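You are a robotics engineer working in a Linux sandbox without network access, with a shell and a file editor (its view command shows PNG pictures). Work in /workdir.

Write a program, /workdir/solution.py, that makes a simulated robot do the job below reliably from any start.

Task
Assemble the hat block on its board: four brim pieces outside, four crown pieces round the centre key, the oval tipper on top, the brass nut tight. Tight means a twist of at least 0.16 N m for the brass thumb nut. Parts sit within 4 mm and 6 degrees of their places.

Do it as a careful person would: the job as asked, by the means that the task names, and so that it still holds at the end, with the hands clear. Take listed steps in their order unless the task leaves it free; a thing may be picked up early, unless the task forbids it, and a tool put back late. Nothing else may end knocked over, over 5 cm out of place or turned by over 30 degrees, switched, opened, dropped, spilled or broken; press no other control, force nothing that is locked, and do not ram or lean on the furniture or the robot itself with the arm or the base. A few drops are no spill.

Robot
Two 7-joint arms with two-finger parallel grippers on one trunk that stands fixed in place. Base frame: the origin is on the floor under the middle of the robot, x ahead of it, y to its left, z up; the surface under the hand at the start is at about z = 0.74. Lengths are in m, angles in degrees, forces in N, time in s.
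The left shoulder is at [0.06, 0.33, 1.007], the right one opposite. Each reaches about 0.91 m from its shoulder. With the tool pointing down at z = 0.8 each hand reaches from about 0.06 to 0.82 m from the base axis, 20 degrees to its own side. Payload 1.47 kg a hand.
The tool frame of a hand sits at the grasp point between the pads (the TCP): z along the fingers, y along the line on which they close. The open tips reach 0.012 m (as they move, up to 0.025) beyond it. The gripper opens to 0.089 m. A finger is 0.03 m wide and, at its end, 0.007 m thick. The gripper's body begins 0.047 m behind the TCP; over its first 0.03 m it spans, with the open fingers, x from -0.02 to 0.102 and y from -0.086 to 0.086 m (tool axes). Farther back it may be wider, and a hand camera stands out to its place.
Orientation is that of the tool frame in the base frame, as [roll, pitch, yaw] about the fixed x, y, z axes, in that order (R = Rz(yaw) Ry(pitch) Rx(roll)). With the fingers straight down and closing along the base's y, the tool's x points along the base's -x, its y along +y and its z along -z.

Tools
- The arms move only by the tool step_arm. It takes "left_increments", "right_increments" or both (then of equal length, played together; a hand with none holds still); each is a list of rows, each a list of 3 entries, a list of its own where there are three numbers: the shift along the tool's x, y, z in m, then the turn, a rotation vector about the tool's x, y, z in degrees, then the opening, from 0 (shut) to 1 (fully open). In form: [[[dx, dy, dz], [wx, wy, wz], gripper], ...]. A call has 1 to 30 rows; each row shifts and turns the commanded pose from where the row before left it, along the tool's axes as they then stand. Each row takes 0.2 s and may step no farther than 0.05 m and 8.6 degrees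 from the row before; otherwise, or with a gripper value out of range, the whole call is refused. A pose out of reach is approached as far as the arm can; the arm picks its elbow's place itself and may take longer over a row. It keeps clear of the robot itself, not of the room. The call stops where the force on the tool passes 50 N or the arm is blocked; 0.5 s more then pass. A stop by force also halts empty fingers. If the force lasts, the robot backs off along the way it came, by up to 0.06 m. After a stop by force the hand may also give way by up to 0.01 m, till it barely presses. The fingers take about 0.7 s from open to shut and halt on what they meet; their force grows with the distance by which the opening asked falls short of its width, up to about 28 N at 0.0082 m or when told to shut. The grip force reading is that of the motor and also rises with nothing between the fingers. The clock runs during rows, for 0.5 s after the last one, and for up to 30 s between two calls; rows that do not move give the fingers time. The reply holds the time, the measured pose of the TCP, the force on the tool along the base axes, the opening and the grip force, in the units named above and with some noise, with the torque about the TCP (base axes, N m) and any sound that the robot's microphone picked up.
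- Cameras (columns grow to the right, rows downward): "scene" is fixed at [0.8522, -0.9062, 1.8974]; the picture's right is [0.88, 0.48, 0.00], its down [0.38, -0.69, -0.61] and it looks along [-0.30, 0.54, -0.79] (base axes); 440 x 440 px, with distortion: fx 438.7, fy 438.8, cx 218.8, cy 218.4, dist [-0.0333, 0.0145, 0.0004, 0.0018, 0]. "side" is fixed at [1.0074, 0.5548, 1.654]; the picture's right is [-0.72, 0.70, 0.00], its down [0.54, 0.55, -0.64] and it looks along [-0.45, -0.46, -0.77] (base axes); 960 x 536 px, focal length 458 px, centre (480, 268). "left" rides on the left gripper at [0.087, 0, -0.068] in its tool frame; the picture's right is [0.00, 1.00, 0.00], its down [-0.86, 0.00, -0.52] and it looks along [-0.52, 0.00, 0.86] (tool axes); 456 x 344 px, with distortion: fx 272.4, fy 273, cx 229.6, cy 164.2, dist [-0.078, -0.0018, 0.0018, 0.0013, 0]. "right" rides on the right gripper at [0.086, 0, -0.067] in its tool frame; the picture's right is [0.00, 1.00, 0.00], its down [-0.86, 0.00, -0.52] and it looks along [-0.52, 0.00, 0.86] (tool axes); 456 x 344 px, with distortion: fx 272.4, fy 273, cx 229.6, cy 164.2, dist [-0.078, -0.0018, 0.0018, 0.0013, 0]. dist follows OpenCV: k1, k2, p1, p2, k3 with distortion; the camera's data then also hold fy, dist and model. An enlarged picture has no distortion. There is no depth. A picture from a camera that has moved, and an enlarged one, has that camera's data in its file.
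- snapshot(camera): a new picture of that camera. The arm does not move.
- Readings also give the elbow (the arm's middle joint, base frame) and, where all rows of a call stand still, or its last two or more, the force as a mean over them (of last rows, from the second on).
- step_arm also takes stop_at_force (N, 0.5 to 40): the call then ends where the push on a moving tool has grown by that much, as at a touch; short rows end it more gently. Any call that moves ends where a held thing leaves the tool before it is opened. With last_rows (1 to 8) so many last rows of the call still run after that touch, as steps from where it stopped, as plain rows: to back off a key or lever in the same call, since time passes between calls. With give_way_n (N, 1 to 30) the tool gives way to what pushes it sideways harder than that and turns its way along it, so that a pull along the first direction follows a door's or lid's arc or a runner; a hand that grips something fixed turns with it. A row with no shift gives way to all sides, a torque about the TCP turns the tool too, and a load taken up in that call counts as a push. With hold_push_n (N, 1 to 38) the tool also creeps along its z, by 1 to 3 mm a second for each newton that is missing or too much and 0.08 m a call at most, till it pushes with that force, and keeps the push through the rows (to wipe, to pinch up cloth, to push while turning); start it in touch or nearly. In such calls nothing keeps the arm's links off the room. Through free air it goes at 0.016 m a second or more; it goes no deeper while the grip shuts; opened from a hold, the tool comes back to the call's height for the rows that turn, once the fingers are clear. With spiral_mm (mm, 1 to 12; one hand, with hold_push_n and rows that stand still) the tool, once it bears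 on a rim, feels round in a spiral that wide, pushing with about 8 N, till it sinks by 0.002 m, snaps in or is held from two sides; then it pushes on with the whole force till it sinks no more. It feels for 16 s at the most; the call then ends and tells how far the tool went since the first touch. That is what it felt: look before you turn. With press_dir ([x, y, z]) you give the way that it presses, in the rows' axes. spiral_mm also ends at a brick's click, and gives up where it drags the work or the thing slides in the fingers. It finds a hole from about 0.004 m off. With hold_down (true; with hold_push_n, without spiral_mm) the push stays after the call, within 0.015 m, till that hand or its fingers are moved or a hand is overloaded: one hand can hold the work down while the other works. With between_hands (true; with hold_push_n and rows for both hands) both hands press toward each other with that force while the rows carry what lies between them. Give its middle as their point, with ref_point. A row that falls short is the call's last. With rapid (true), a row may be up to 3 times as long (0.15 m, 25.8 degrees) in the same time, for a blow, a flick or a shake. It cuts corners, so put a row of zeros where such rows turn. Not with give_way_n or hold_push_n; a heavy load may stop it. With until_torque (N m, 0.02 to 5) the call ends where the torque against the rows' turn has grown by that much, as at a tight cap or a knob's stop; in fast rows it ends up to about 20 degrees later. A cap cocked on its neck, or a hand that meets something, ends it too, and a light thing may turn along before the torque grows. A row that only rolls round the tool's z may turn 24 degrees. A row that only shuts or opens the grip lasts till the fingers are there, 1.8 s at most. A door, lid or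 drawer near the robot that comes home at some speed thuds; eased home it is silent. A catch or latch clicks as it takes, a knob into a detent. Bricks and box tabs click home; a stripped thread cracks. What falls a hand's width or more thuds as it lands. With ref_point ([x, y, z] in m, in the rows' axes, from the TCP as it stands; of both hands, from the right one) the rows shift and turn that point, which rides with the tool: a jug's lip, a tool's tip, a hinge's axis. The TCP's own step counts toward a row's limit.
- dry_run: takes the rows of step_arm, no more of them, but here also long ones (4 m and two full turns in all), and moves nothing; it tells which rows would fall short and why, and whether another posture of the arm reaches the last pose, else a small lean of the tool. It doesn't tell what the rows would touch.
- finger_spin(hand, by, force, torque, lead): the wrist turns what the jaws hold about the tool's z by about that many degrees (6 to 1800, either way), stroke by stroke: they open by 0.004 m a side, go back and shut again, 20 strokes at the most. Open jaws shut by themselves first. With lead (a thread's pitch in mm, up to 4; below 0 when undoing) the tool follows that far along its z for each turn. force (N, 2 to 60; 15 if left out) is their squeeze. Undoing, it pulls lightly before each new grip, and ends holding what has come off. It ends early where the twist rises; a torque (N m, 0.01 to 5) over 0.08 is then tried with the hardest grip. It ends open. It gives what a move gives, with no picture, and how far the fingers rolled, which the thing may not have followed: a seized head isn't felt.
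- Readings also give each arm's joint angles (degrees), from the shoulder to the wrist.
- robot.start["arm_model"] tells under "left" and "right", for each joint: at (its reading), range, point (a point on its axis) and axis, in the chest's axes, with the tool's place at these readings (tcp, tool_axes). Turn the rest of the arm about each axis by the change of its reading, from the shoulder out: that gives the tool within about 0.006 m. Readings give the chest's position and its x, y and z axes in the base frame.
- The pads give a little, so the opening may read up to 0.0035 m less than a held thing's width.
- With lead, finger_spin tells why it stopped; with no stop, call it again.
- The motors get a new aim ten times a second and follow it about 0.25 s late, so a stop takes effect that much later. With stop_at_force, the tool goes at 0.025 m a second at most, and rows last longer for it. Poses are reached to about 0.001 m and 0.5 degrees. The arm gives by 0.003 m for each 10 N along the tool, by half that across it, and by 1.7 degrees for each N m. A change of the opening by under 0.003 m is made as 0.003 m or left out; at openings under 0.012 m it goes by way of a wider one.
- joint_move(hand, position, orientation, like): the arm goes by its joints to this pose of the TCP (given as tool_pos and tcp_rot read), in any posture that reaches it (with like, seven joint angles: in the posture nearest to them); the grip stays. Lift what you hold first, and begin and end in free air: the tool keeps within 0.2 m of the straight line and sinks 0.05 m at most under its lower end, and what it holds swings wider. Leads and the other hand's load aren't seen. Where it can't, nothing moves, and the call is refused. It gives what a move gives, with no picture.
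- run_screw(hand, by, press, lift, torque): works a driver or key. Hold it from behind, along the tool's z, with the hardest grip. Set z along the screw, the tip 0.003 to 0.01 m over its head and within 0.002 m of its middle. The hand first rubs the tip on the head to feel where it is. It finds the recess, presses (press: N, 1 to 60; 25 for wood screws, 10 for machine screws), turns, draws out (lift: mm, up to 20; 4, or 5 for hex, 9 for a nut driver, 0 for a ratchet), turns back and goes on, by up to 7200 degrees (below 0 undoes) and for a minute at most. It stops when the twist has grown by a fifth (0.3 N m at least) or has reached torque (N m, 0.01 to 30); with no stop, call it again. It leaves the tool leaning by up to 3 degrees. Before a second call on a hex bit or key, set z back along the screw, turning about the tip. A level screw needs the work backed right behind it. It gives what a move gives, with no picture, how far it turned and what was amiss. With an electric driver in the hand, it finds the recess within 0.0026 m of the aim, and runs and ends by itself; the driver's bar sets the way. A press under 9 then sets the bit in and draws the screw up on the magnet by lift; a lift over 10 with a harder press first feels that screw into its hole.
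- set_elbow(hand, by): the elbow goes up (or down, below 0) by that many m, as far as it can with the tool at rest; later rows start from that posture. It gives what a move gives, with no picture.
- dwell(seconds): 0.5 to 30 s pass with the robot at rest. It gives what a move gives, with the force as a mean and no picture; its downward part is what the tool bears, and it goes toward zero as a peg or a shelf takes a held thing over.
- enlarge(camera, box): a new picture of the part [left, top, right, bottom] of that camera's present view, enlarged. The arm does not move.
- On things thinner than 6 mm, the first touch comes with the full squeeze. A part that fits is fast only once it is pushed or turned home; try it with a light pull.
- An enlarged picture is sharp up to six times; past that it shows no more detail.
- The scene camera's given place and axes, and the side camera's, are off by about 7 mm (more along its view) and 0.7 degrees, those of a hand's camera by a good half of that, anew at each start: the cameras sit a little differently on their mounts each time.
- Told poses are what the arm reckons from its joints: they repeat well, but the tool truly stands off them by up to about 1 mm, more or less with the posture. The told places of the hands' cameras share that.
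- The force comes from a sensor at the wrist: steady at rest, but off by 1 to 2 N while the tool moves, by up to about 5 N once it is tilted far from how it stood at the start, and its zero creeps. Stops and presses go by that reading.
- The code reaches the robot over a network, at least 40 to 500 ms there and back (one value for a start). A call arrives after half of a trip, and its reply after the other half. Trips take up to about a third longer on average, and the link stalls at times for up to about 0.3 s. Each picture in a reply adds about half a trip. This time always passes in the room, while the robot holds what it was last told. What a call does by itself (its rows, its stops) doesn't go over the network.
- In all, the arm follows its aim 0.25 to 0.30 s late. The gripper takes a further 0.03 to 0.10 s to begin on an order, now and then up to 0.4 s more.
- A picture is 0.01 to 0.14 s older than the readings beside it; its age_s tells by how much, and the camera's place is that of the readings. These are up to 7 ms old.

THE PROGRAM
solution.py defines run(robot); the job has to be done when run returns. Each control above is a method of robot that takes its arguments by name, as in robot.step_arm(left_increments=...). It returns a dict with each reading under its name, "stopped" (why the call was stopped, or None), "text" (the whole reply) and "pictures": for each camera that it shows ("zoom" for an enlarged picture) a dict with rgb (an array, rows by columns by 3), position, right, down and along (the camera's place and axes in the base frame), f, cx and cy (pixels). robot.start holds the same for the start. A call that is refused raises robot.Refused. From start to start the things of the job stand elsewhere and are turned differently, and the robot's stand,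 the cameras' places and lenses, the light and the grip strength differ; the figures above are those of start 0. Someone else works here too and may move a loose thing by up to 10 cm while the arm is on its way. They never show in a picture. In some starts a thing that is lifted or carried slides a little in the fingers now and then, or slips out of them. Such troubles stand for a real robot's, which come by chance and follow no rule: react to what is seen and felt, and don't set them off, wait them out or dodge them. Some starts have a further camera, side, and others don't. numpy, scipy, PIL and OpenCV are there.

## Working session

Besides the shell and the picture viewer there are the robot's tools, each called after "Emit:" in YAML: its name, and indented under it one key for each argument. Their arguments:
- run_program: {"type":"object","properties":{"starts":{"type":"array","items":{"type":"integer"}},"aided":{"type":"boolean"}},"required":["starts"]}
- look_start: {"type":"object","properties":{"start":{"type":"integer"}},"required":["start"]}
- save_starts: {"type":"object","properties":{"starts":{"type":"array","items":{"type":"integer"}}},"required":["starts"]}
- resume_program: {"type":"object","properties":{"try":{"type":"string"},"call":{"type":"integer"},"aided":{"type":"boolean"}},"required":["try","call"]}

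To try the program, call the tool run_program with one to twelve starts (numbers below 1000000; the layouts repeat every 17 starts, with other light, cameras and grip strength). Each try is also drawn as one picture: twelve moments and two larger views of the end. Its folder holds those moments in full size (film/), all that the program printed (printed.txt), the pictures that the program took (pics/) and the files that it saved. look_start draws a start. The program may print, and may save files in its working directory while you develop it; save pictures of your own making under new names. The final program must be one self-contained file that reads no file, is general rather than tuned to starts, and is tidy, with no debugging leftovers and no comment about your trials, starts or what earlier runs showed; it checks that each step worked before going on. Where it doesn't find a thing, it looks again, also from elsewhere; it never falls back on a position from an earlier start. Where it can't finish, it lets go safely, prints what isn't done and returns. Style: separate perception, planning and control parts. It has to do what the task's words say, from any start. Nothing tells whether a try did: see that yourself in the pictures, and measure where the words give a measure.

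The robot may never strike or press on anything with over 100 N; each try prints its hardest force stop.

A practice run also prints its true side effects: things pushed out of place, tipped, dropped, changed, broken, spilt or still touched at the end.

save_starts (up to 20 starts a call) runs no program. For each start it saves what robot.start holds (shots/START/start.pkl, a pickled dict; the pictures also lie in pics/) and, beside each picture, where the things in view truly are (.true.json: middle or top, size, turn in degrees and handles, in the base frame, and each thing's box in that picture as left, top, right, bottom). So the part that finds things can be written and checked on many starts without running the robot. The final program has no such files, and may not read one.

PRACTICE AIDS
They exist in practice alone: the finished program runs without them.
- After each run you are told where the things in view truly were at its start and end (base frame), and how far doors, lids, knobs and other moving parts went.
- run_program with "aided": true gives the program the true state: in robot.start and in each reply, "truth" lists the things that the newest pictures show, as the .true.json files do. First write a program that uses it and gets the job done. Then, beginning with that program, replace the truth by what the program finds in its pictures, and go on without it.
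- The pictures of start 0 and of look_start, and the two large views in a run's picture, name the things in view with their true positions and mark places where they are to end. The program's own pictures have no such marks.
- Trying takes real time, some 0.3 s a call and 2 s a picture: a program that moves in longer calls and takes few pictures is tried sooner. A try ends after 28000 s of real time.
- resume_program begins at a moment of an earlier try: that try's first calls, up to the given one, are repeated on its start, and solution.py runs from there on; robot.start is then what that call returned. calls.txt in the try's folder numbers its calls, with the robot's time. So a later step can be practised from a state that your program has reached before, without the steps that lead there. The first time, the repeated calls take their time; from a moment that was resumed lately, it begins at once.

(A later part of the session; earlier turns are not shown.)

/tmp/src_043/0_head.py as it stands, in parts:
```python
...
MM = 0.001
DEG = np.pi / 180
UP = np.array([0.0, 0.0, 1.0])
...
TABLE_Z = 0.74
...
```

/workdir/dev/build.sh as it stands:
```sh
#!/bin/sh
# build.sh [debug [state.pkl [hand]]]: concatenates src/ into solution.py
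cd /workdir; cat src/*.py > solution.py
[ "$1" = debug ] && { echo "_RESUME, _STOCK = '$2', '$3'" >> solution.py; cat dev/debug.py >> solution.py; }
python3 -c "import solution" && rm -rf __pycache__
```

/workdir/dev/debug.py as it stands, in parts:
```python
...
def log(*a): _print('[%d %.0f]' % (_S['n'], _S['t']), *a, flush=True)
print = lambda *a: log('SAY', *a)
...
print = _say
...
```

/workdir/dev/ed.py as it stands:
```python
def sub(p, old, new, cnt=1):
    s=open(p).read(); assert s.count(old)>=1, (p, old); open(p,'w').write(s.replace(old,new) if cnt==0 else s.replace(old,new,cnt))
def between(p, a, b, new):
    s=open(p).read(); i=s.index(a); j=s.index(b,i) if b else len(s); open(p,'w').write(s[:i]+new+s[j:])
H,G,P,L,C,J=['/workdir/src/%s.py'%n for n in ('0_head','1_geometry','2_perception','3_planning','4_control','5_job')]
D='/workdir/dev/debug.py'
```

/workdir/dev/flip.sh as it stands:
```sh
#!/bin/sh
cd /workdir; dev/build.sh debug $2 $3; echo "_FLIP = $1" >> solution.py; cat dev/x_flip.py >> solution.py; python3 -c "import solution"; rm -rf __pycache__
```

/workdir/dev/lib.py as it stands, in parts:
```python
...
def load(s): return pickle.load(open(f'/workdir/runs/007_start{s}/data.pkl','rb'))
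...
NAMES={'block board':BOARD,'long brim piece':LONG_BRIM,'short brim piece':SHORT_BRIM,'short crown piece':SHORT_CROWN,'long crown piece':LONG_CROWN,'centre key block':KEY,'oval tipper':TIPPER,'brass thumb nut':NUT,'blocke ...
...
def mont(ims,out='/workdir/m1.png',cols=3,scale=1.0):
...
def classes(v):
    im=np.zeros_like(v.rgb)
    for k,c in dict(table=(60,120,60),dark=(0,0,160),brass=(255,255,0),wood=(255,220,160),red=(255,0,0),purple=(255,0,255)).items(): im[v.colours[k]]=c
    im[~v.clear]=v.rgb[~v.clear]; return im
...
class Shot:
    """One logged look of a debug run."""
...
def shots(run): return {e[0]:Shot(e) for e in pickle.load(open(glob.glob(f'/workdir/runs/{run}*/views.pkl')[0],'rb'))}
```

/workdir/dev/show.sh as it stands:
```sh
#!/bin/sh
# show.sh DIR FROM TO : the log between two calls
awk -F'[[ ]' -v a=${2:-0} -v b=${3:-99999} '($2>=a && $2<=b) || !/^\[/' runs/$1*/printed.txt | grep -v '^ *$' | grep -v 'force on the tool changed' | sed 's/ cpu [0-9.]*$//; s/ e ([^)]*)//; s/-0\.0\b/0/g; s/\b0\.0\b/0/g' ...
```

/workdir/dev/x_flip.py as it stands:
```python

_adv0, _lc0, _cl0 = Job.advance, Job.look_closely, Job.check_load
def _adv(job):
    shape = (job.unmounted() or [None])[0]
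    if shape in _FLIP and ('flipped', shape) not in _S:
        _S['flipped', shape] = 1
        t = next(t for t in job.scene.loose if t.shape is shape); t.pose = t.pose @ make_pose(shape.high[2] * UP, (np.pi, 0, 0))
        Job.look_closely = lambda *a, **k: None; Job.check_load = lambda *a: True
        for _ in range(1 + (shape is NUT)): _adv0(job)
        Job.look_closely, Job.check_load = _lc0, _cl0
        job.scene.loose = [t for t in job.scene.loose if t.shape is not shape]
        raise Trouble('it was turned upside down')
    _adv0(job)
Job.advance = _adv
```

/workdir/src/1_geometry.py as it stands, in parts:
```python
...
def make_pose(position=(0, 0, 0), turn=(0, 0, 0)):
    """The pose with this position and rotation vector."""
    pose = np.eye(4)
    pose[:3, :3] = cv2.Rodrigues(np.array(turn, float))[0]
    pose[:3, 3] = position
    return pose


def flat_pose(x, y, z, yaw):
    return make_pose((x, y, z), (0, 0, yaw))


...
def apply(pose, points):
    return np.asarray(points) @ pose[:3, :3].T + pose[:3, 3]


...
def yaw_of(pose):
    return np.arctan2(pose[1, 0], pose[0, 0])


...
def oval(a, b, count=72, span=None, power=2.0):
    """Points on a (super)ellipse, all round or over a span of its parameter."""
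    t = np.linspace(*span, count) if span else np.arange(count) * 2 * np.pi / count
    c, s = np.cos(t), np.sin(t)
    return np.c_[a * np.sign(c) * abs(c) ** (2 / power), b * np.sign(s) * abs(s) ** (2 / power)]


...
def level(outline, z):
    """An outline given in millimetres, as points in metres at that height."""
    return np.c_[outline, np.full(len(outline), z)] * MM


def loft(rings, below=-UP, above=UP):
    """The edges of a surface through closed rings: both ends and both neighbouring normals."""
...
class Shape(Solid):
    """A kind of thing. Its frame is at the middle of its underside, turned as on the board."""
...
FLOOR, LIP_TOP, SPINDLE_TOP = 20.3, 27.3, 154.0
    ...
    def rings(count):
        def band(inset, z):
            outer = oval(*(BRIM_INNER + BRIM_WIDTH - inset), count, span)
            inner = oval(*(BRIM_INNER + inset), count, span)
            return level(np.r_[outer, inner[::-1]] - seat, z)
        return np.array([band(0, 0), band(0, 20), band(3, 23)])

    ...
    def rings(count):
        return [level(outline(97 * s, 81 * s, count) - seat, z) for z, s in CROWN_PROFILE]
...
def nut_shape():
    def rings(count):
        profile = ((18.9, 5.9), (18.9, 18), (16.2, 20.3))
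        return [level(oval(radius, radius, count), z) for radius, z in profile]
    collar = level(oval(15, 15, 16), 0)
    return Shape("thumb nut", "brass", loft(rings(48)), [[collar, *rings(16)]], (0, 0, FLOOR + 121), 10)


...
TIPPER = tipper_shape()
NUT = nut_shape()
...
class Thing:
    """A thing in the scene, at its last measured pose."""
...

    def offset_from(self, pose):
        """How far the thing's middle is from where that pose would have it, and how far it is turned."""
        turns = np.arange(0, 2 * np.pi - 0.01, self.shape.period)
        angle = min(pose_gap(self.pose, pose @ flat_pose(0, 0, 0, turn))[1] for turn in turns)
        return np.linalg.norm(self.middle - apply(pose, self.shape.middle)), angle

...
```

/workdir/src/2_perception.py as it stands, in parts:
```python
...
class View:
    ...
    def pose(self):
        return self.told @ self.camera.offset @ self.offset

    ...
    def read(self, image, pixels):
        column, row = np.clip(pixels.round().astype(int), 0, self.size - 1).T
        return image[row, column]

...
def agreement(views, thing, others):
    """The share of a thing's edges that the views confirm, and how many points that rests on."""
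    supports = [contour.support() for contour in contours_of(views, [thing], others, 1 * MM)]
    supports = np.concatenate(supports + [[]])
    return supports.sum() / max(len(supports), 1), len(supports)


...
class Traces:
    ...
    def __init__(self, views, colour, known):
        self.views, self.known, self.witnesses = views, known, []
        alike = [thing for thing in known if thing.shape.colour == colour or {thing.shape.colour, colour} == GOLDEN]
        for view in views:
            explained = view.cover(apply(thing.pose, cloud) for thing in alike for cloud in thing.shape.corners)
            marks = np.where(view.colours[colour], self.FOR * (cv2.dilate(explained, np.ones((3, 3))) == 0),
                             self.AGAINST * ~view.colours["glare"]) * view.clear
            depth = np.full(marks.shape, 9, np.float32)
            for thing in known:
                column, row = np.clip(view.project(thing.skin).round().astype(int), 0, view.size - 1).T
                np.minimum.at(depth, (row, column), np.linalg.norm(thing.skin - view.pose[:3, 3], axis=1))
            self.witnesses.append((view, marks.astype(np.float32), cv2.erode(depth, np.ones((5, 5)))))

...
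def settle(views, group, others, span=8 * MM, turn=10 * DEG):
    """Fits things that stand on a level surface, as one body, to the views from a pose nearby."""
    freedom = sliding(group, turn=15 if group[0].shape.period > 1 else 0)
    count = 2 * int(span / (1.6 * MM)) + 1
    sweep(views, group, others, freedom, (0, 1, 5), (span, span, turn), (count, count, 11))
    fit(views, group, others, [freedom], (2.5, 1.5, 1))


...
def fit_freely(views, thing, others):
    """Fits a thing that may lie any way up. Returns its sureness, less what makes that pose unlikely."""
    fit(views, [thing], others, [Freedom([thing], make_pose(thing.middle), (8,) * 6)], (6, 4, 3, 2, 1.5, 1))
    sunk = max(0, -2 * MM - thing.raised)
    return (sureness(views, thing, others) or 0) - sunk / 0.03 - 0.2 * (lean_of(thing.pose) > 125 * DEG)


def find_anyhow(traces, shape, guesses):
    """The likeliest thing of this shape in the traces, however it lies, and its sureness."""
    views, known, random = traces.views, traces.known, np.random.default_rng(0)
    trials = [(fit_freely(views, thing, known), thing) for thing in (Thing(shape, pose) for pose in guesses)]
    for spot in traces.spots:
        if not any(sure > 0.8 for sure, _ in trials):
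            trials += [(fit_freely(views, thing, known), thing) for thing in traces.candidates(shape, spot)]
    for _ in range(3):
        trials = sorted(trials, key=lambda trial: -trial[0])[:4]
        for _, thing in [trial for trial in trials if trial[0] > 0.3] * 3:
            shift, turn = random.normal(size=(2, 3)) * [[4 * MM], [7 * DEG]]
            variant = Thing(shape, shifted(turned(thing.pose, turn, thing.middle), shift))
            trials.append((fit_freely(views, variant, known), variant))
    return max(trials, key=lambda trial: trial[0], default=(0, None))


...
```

View /workdir/m1.png

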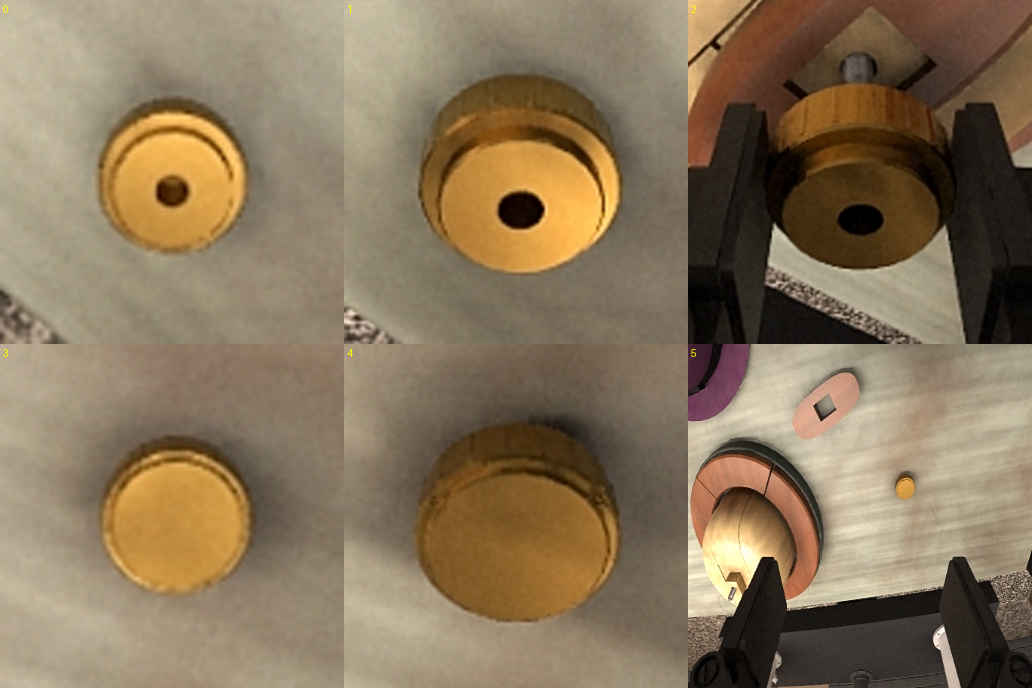

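```bash
cd /workdir && export OMP_NUM_THREADS=1 OPENBLAS_NUM_THREADS=1; grep -h FALLEN runs/047_start202/printed.txt | cut -c1-230; cat > /tmp/a.py <<'E'
exec(open('/workdir/dev/lib.py').read())
S=shots('047_start202'); T=shots('042_start118')
ims=[]
ks=[k for k in T if k>640]
print(ks[:40])
for s in (S[438],S[447],S[450]):
    v=s.views[0]; ims+= [v.rgb]
for s in (S[438],S[447],S[450]):
    v=s.views[0]; ims+= [classes(v)]
def rough(v):
    g=np.log(v.rgb[...,1].astype(np.float32)+8); m=cv2.GaussianBlur(g,(0,0),1.5); d=abs(cv2.GaussianBlur(g,(0,0),0.6)-m)
    return cv2.medianBlur(np.uint8(np.clip(d*2000,0,255)),9)
for s in (S[438],S[447],S[450]): ims.append(np.dstack([rough(s.views[0])]*3))
mont(ims,cols=3,scale=.9)
E
python3 /tmp/a.py
```

```text
[450 745] FALLEN tipper 0.59 (array([ 0.829, -0.475,  0.809]), array([ 0.04,  0.9 , -0.43]), '44') spots [[0.55, -0.52, 0.8], [0.53, -0.4, 0.84], [0.87, -0.53, 0.78]] 2 TRUTH [([0.653, -0.068, 0.751], 180)] cpu 6.9
[476 784] FALLEN tipper 0.27 (array([ 0.666, -0.642,  0.999]), array([-0.72, -0.39, -0.57]), '210') spots [[0.39, -0.6, 0.8], [0.55, -0.61, 0.81], [0.21, -0.6, 0.77]] 2 TRUTH [([0.653, -0.068, 0.751], 180)] cpu 6.4
[520 857] FALLEN tipper 0.57 (array([ 0.653, -0.067,  0.75 ]), array([-0.,  0., -1.]), '-1') spots [[0.49, -0.6, 0.82], [0.82, -0.59, 0.8], [0.64, -0.06, 0.77]] 2 TRUTH [([0.653, -0.068, 0.751], 180)] cpu 13.1
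[642, 645, 648, 655, 658, 661, 664, 667, 670, 677, 680, 683, 686, 689, 692, 699, 702, 705, 708, 711, 714, 721, 724, 727, 730, 733, 736, 743, 746, 749, 752, 755, 758, 765, 769, 772, 775, 778, 781, 784]
```

View /workdir/m1.png

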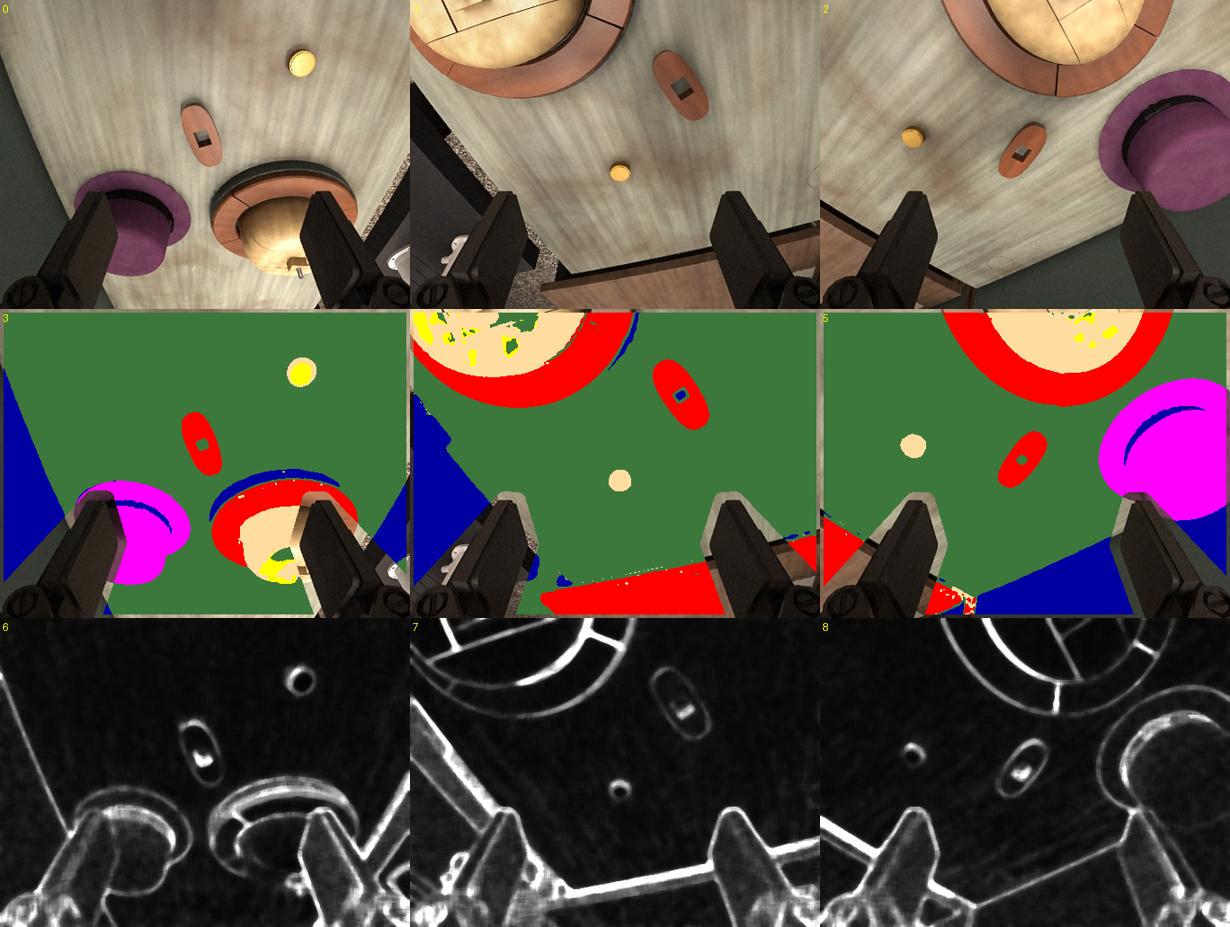

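```bash
cd /workdir && export OMP_NUM_THREADS=1 OPENBLAS_NUM_THREADS=1; cat > /tmp/e.py <<'E'
exec(open('/workdir/dev/ed.py').read())
sub(G, """    collar = level(oval(15, 15, 16), 0)
    return Shape("thumb nut", "brass", loft(rings(48)), [[collar, *rings(16)]], (0, 0, FLOOR + 121), 10)
""", """    collar, bore = (loft([level(oval(radius, radius, 24), z) for z in (0, 5.9)])[:24] for radius in (15, 4.2))
    return Shape("thumb nut", "brass", np.r_[loft(rings(48)), collar, bore], [[level(oval(15, 15, 16), 0), *rings(16)]],
                 (0, 0, FLOOR + 121), 10)
""")
sub(G, """    def offset_from(self, pose):""", """    def inverted(self):
        return Thing(self.shape, self.pose @ make_pose(self.shape.high[2] * UP, (np.pi, 0, 0)))

    def offset_from(self, pose):""")
E
python3 /tmp/e.py; cat > dev/t13.py <<'E'
exec(open('/workdir/dev/lib.py').read())
import re
for pre in sys.argv[1:]:
  for r in sorted(glob.glob(f'/workdir/runs/{pre}*')):
    txt=open(r+'/printed.txt').read(); calls=[int(x) for x in re.findall(r'\[(\d+) \d+\]   loose',txt)]
    E=[e for e in pickle.load(open(r+'/views.pkl','rb')) if e[0] in calls]; out=[]
    for e in E:
        loose=[(n,P) for n,P,m in e[9] if not m and n in('tipper','thumb nut')]
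        if not loose: continue
        s=Shot(e); tips=apply(s.tool,(0,0,.02))
        t=min(s.scene.loose,key=lambda t:np.linalg.norm((t.middle-tips)[:2]))
        if t.shape not in (TIPPER,NUT) or abs(t.pose[2,2])<.9: continue
        tr=[x for x in s.truth if NAMES.get(x['name']) is t.shape]
        if t.pose[2,2]<0: t.pose=t.inverted().pose
        t.pose=flat_pose(*t.pose[:2,3],TABLE_Z,yaw_of(t.pose))
        others=[o for o in s.scene.things if o is not t]; res=[]
        for h in (t,t.inverted()):
            settle(s.views,[h],others,4*MM,4*DEG); res.append(agreement(s.views,h,others)[0])
        out.append('%s%s %.2f/%.2f'%(t.shape.name[:2],'!' if tr and tr[0].get('tilt',0)>90 else '',*res))
    print(r[-12:],' | '.join(out[:10]))
E
python3 dev/t13.py 041 046 047 042_start118 042_start119
```

```text
041_start100 ti 0.95/0.51 | ti 0.94/0.44 | th 0.76/0.61 | th 0.72/0.50
041_start101 ti 0.96/0.53 | ti 0.94/0.44 | th 0.79/0.67 | th 0.70/0.49
041_start102 ti 0.96/0.52 | ti 0.93/0.43 | th 0.75/0.61 | th 0.75/0.50 | th 0.72/0.58 | th 0.72/0.46
041_start103 ti 0.92/0.50 | ti 0.93/0.45 | th 0.67/0.57 | th 0.72/0.50
041_start104 ti 0.96/0.51 | ti 0.96/0.41 | th 0.77/0.57 | th 0.00/0.00 | th 0.75/0.57 | th 0.75/0.50
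041_start105 ti 0.92/0.51 | ti 0.79/0.43 | th 0.72/0.57 | th 0.80/0.50
041_start106 ti 0.95/0.51 | ti 0.89/0.44 | th 0.78/0.61 | th 0.71/0.52
041_start107 ti 0.97/0.54 | ti 0.93/0.47 | th 0.77/0.61 | th 0.70/0.49
041_start108 ti 0.97/0.55 | ti 0.95/0.45 | th 0.81/0.66 | th 0.72/0.48
041_start109 ti 0.96/0.54 | ti 0.93/0.44 | th 0.81/0.68 | th 0.76/0.57 | th 0.77/0.62 | th 0.74/0.51
041_start110 ti 0.96/0.52 | ti 0.94/0.44 | th 0.77/0.63 | th 0.73/0.49
041_start111 ti 0.97/0.52 | ti 0.94/0.44 | th 0.76/0.60 | th 0.74/0.49
046_start118 ti! 0.30/0.74 | ti! 0.20/0.73 | ti 0.92/0.50 | ti 0.84/0.42 | th 0.77/0.58 | th 0.75/0.50
047_start202 ti! 0.33/0.89 | ti! 0.27/0.88 | ti 0.97/0.55 | ti 0.91/0.45 | th! 0.71/0.75 | th! 0.71/0.82 | th! 0.72/0.75 | th! 0.72/0.84 | th! 0.73/0.71 | th! 0.69/0.83
042_start118 ti 0.95/0.52 | ti 0.95/0.46
042_start119 ti 0.97/0.55 | ti 0.94/0.43 | ti! 0.00/0.00 | ti! 0.00/0.00 | ti! 0.00/0.00 | ti! 0.00/0.00 | ti! 0.00/0.00 | ti! 0.00/0.00 | ti! 0.38/0.86 | ti! 0.85/0.79
```

```bash
cd /workdir && export OMP_NUM_THREADS=1 OPENBLAS_NUM_THREADS=1; cat > /tmp/e.py <<'E'
exec(open('/workdir/dev/ed.py').read())
sub(P, """    def shows_whole(self, thing):
        return ((self.votes(thing.skin) == self.WHOLE).mean(axis=0) > 0.15).any()
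""", """    def may_be_furniture(self, thing):
        votes = self.votes(thing.skin)
        return (votes == self.WHOLE).mean(axis=0).max() < 0.15 and (votes == self.CUT).mean(axis=0).max() > 0.35
""")
sub(P, """        trials = sorted((trial for trial in trials if traces.shows_whole(trial[1])), key=lambda trial: -trial[0])[:4]
""", """        trials = sorted(trials, key=lambda trial: -trial[0])[:4]
""")
sub(P, """    sunk = max(0, -2 * MM - thing.raised)
    afloat""", """    if traces.may_be_furniture(thing):
        return 0
    sunk = max(0, -2 * MM - thing.raised)
    afloat""")
sub(P, "* view.clear\n            depth", "* view.clear\n            depth")
sub(P, "WHOLE, CUT, AGAINST = 1.0, 0.9, -1.5", "WHOLE, CUT, AGAINST = 1.0, 0.875, -1.5")
E
python3 /tmp/e.py; sed -i 's/if re.search(r.\\\[%s/if int(a)>60 and re.search(r'"'"'\\[%s/' dev/t14.py; N=3 python3 dev/t14.py 047 042_start118; dev/flip.sh "(TIPPER, NUT)" /workdir/runs/044_start202/state0405.pkl
```

```text
047_start202 450 5 old ['0.59'] ['tipper 0.87 err 2 lean 179/180'] 6s
047_start202 476 5 old ['0.27'] ['tipper 0.00 err 291 lean 0/180'] 8s
047_start202 520 14 old ['0.57'] ['tipper 0.77 err 2 lean 180/180'] 22s
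042_start118 351 5 old ['0.80'] ['short crown piece 0.80 err 1 lean 90/90'] 7s
042_start118 420 5 old ['0.91'] ['short crown piece 0.91 err 1 lean 89/90'] 8s
042_start118 648 5 old ['0.66'] ['tipper 0.86 err 2 lean 180/180'] 9s
```

Emit:
resume_program:
  try: "044_start202"
  call: 405
  aided: true

```text
start 202: the program ran to its end; ended at 1354 s after 310 calls; force stops 0; side effects: none; picture: runs/048_start202/film.png
truly, at the start (base frame, m): block board middle [0.479, 0.132, 0.817], turned 173.0 degrees; long brim piece middle [0.351, 0.47, 0.751], turned -91.0 degrees; long brim piece middle [0.484, 0.494, 0.751], turned -82.0 degrees; short brim piece middle [0.669, 0.433, 0.751], turned 85.0 degrees; short brim piece middle [0.651, 0.607, 0.751], turned 93.0 degrees; short crown piece middle [0.431, -0.174, 0.79], turned 122.0 degrees; short crown piece middle [0.617, -0.332, 0.79], turned -150.0 degrees; long crown piece middle [0.589, -0.093, 0.79], turned 9.0 degrees; long crown piece middle [0.686, -0.238, 0.79], turned -6.0 degrees; centre key block middle [0.363, -0.368, 0.798], turned -115.0 degrees; oval tipper middle [0.321, -0.189, 0.75], turned 101.0 degrees; brass thumb nut middle [0.511, -0.194, 0.75], turned -9.0 degrees
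truly, at the end (base frame, m): block board middle [0.479, 0.132, 0.817], turned 173.0 degrees; long brim piece middle [0.468, 0.04, 0.771], turned 173.0 degrees; long brim piece middle [0.491, 0.224, 0.771], turned -7.0 degrees; short brim piece middle [0.599, 0.118, 0.771], turned -6.0 degrees; short brim piece middle [0.361, 0.146, 0.771], turned 174.0 degrees; short crown piece middle [0.543, 0.125, 0.81], turned -6.0 degrees; short crown piece middle [0.415, 0.14, 0.81], turned 173.0 degrees; long crown piece middle [0.473, 0.078, 0.81], turned 174.0 degrees; long crown piece middle [0.486, 0.186, 0.81], turned -7.0 degrees; centre key block middle [0.48, 0.132, 0.818], turned 174.0 degrees; oval tipper middle [0.48, 0.132, 0.87], turned -6.0 degrees; brass thumb nut middle [0.479, 0.132, 0.891], turned -2.0 degrees
```

```bash
cd /workdir && W=170 dev/show.sh 048_start202 405 1000 | grep -v "  feel  \|asm\|INSP\|square\|  gap\|spin" | head -70
```

```text
[405 0] CAL (-2.6 1.7 -1.6|-0.3 -0.2 -0.1) (-1.4 2.7 -1.2|0 0.3 -0.1)
[412 670] PLAN tipper right at [ 0.32  -0.189] c3.0 p-128 r0 g(-19,-0) o74 FETCH[ 0.67 -0.11] lean 180->90
[431 717]   feel TOUCH (-0.2 -0.6 19.8|-0.1 -0.1 0.1) [-0.6 -0.7  0. ] [39.2, 51.9, -10.4, 70.2, -31.1, 71.0, -63.1]
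[434 727] SAY Looking again, because it was turned upside down.
[434 727]   TRUTH ot[0.652, -0.07, 0.751] y-71.0 t180
[450 747] FALLEN tipper 0.91 (array([ 0.652, -0.069,  0.749]), array([ 0.  , -0.02, -1.  ]), '-2') spots [[0.65, -0.07, 0.76], [0.55, -0.51, 0.81], [0.82, -0.42, 0.83]] 2
[450 747] UPDATE True 5 missing []
[457 758] PLAN tipper right at [ 0.652 -0.069] c3.0 p-128 r0 g(-19,-0) o74 FETCH[ 0.67 -0.11] lean 179->90
[461 765]   loose 0.87 [652.2 -70.5 748.9] 108.6
[466 776]   loose 0.64 [652.  -69.3 748.9] 109.3
[473 790]   held 0.73 (0.4 -0.9 -3.0|-0.7 2.5 -0.3)
[478 804]   feel TOUCH (0.3 -0.1 21.6|0 0.1 0) [-0.4 -0.8 -0.1] [38.4, 53.9, -8.9, 66.9, -33.2, 74.1, -62.5]
[481 813] PLAN tipper right at [ 0.646 -0.05 ] c0.0 p0 r0 g(0,-0) o74 seat[0.48 0.13]
[486 819]   loose 0.97 [647.8 -53.3 750.4] -71.6
[491 829]   loose 0.90 [648.4 -53.8 750.5] -71.6
[498 844]   held 0.77 (-0.2 -0.1 -0.3|0.2 0.5 0)
[501 849]   held 0.81 (-0.2 -0.1 -0.6|0.3 0.4 -0.1)
[508 864]   feel TOUCH (-0.1 0.1 3.5|0.1 -0.2 0.2) [-0.4 -0.4  0.1] [58.9, 35.4, -15.1, 82.2, 9.7, 63.9, 48.4]
[509 864]   held 0.69 (-0.3 0.1 -0.1|0.3 0.3 0)
[519 874] PLAN thumb nut right at [ 0.511 -0.193] c3.0 p-128 r0 g(-13,-0) o60 FETCH[ 0.31 -0.08] lean 180->90
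[538 921]   feel TOUCH (-0.1 -0.3 20.6|0 0.2 0.1) [-0.5 -0.7 -0.1] [68.7, 24.5, -12.0, 122.6, -15.6, 67.1, -22.3]
[540 925] PLAN thumb nut right at [ 0.31 -0.09] c3.0 p-38 r-0 g(-11,-0) o60 FETCH[ 0.31 -0.09] lean 90->0
[560 970]   feel TOUCH (0 0.9 19.4|0.2 0 -0.1) [-0.7 -0.4 -0.1] [35.4, 24.9, 22.1, 123.5, -29.0, 70.7, -11.4]
[562 974] SAY Looking again, because it was turned upside down.
[562 974]   TRUTH btn[0.309, -0.09, 0.75] y-78.0 t180
[578 992] UPDATE True 5 missing []
[585 997] PLAN thumb nut right at [ 0.312 -0.089] c0.0 p0 r0 g(-0,0) o60 seat[0.48 0.13]
[589 1002]   loose 0.98 [309.8 -88.1 750.1] 3.8
[594 1014]   loose 0.92 [310.2 -87.7 750.1] 3.8
[594 1014] SAY Looking again, because the nut lies the other way up.
[594 1014]   TRUTH btn[0.309, -0.09, 0.75] y-78.0 t180
[610 1032] UPDATE True 5 missing []
[617 1036] PLAN thumb nut right at [ 0.31  -0.089] c3.0 p-128 r0 g(-13,-0) o60 FETCH[ 0.31 -0.08] lean 180->90
[621 1043]   loose 0.77 [308.6 -89.3 750.1] 3.7
[626 1053]   loose 1.00 [307.  -89.5 750.1] 2.1
[633 1068]   held 1.00 (0.1 -0.4 2.9|0.4 2.2 0.8)
[638 1082]   feel TOUCH (0.7 0.5 19.4|0 -0.2 0) [-0.6 -0.5 -0.3] [83.3, 28.4, -26.4, 120.7, -9.6, 68.2, -27.5]
[640 1086] PLAN thumb nut right at [ 0.31 -0.09] c3.0 p-38 r-0 g(-11,-0) o60 FETCH[ 0.31 -0.09] lean 90->0
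[645 1093]   loose 0.83 [302.5 -90.1 758.9] 85.2
[650 1103]   loose 1.00 [302.3 -90.7 758.9] 86.7
[657 1117]   held 1.00 (0.4 -0.2 1.7|0.8 0.5 0.5)
[662 1131]   feel TOUCH (0.8 -0.4 19.8|0 0 -0.1) [-1.  -0.6 -0.4] [35.3, 25.3, 22.7, 122.9, -29.9, 71.9, -11.3]
[664 1135] PLAN thumb nut right at [ 0.31 -0.09] c0.0 p0 r0 g(-0,-0) o60 seat[0.48 0.13]
[669 1140]   loose 1.00 [311.1 -88.9 750.1] -91.1
[674 1151]   loose 1.00 [311.1 -88.8 750.1] -91.1
[682 1164]   held 1.00 (0.6 -0.1 -1.6|0.4 0.2 0.2)
[686 1168]   held 1.00 (0.3 -0.4 -0.8|0.3 0.4 -0.5)
[690 1174]   feel TOUCH (0.2 0.6 3.2|0.1 -0.1 0.1) [-0.9  0.   0. ] [44.8, 33.0, 4.1, 79.7, -2.7, 67.7, 11.1]
[691 1174]   held 1.00 (0.4 -0.6 -0.9|0.9 0.5 -0.8)
[696 1204]   nut 6.5 1.00 (0 0 6.6|16 t0)
[701 1271]   nut 2.9 1.00 (0 0 2.6|35 t0)
[706 1342]   nut 0.4 1.00 (0 0 -0.4|5 t0)
[715 1354] SAY The hat block is assembled and its nut is tight.
[715 1354]   TRUTH 
[715 1354] END TRUE board [0.479, 0.132] 173.0 lbp(-0.3 0.2 -0.8|0 t0) lbp(0.7 0.3 -0.8|0 t0) sbp(2.3 0.7 -0.8|1 t0) sbp(0.3 0.5 -0.8|1 t0) scp(0.6 0.9 -0.3|1 t0) scp(0.7
```

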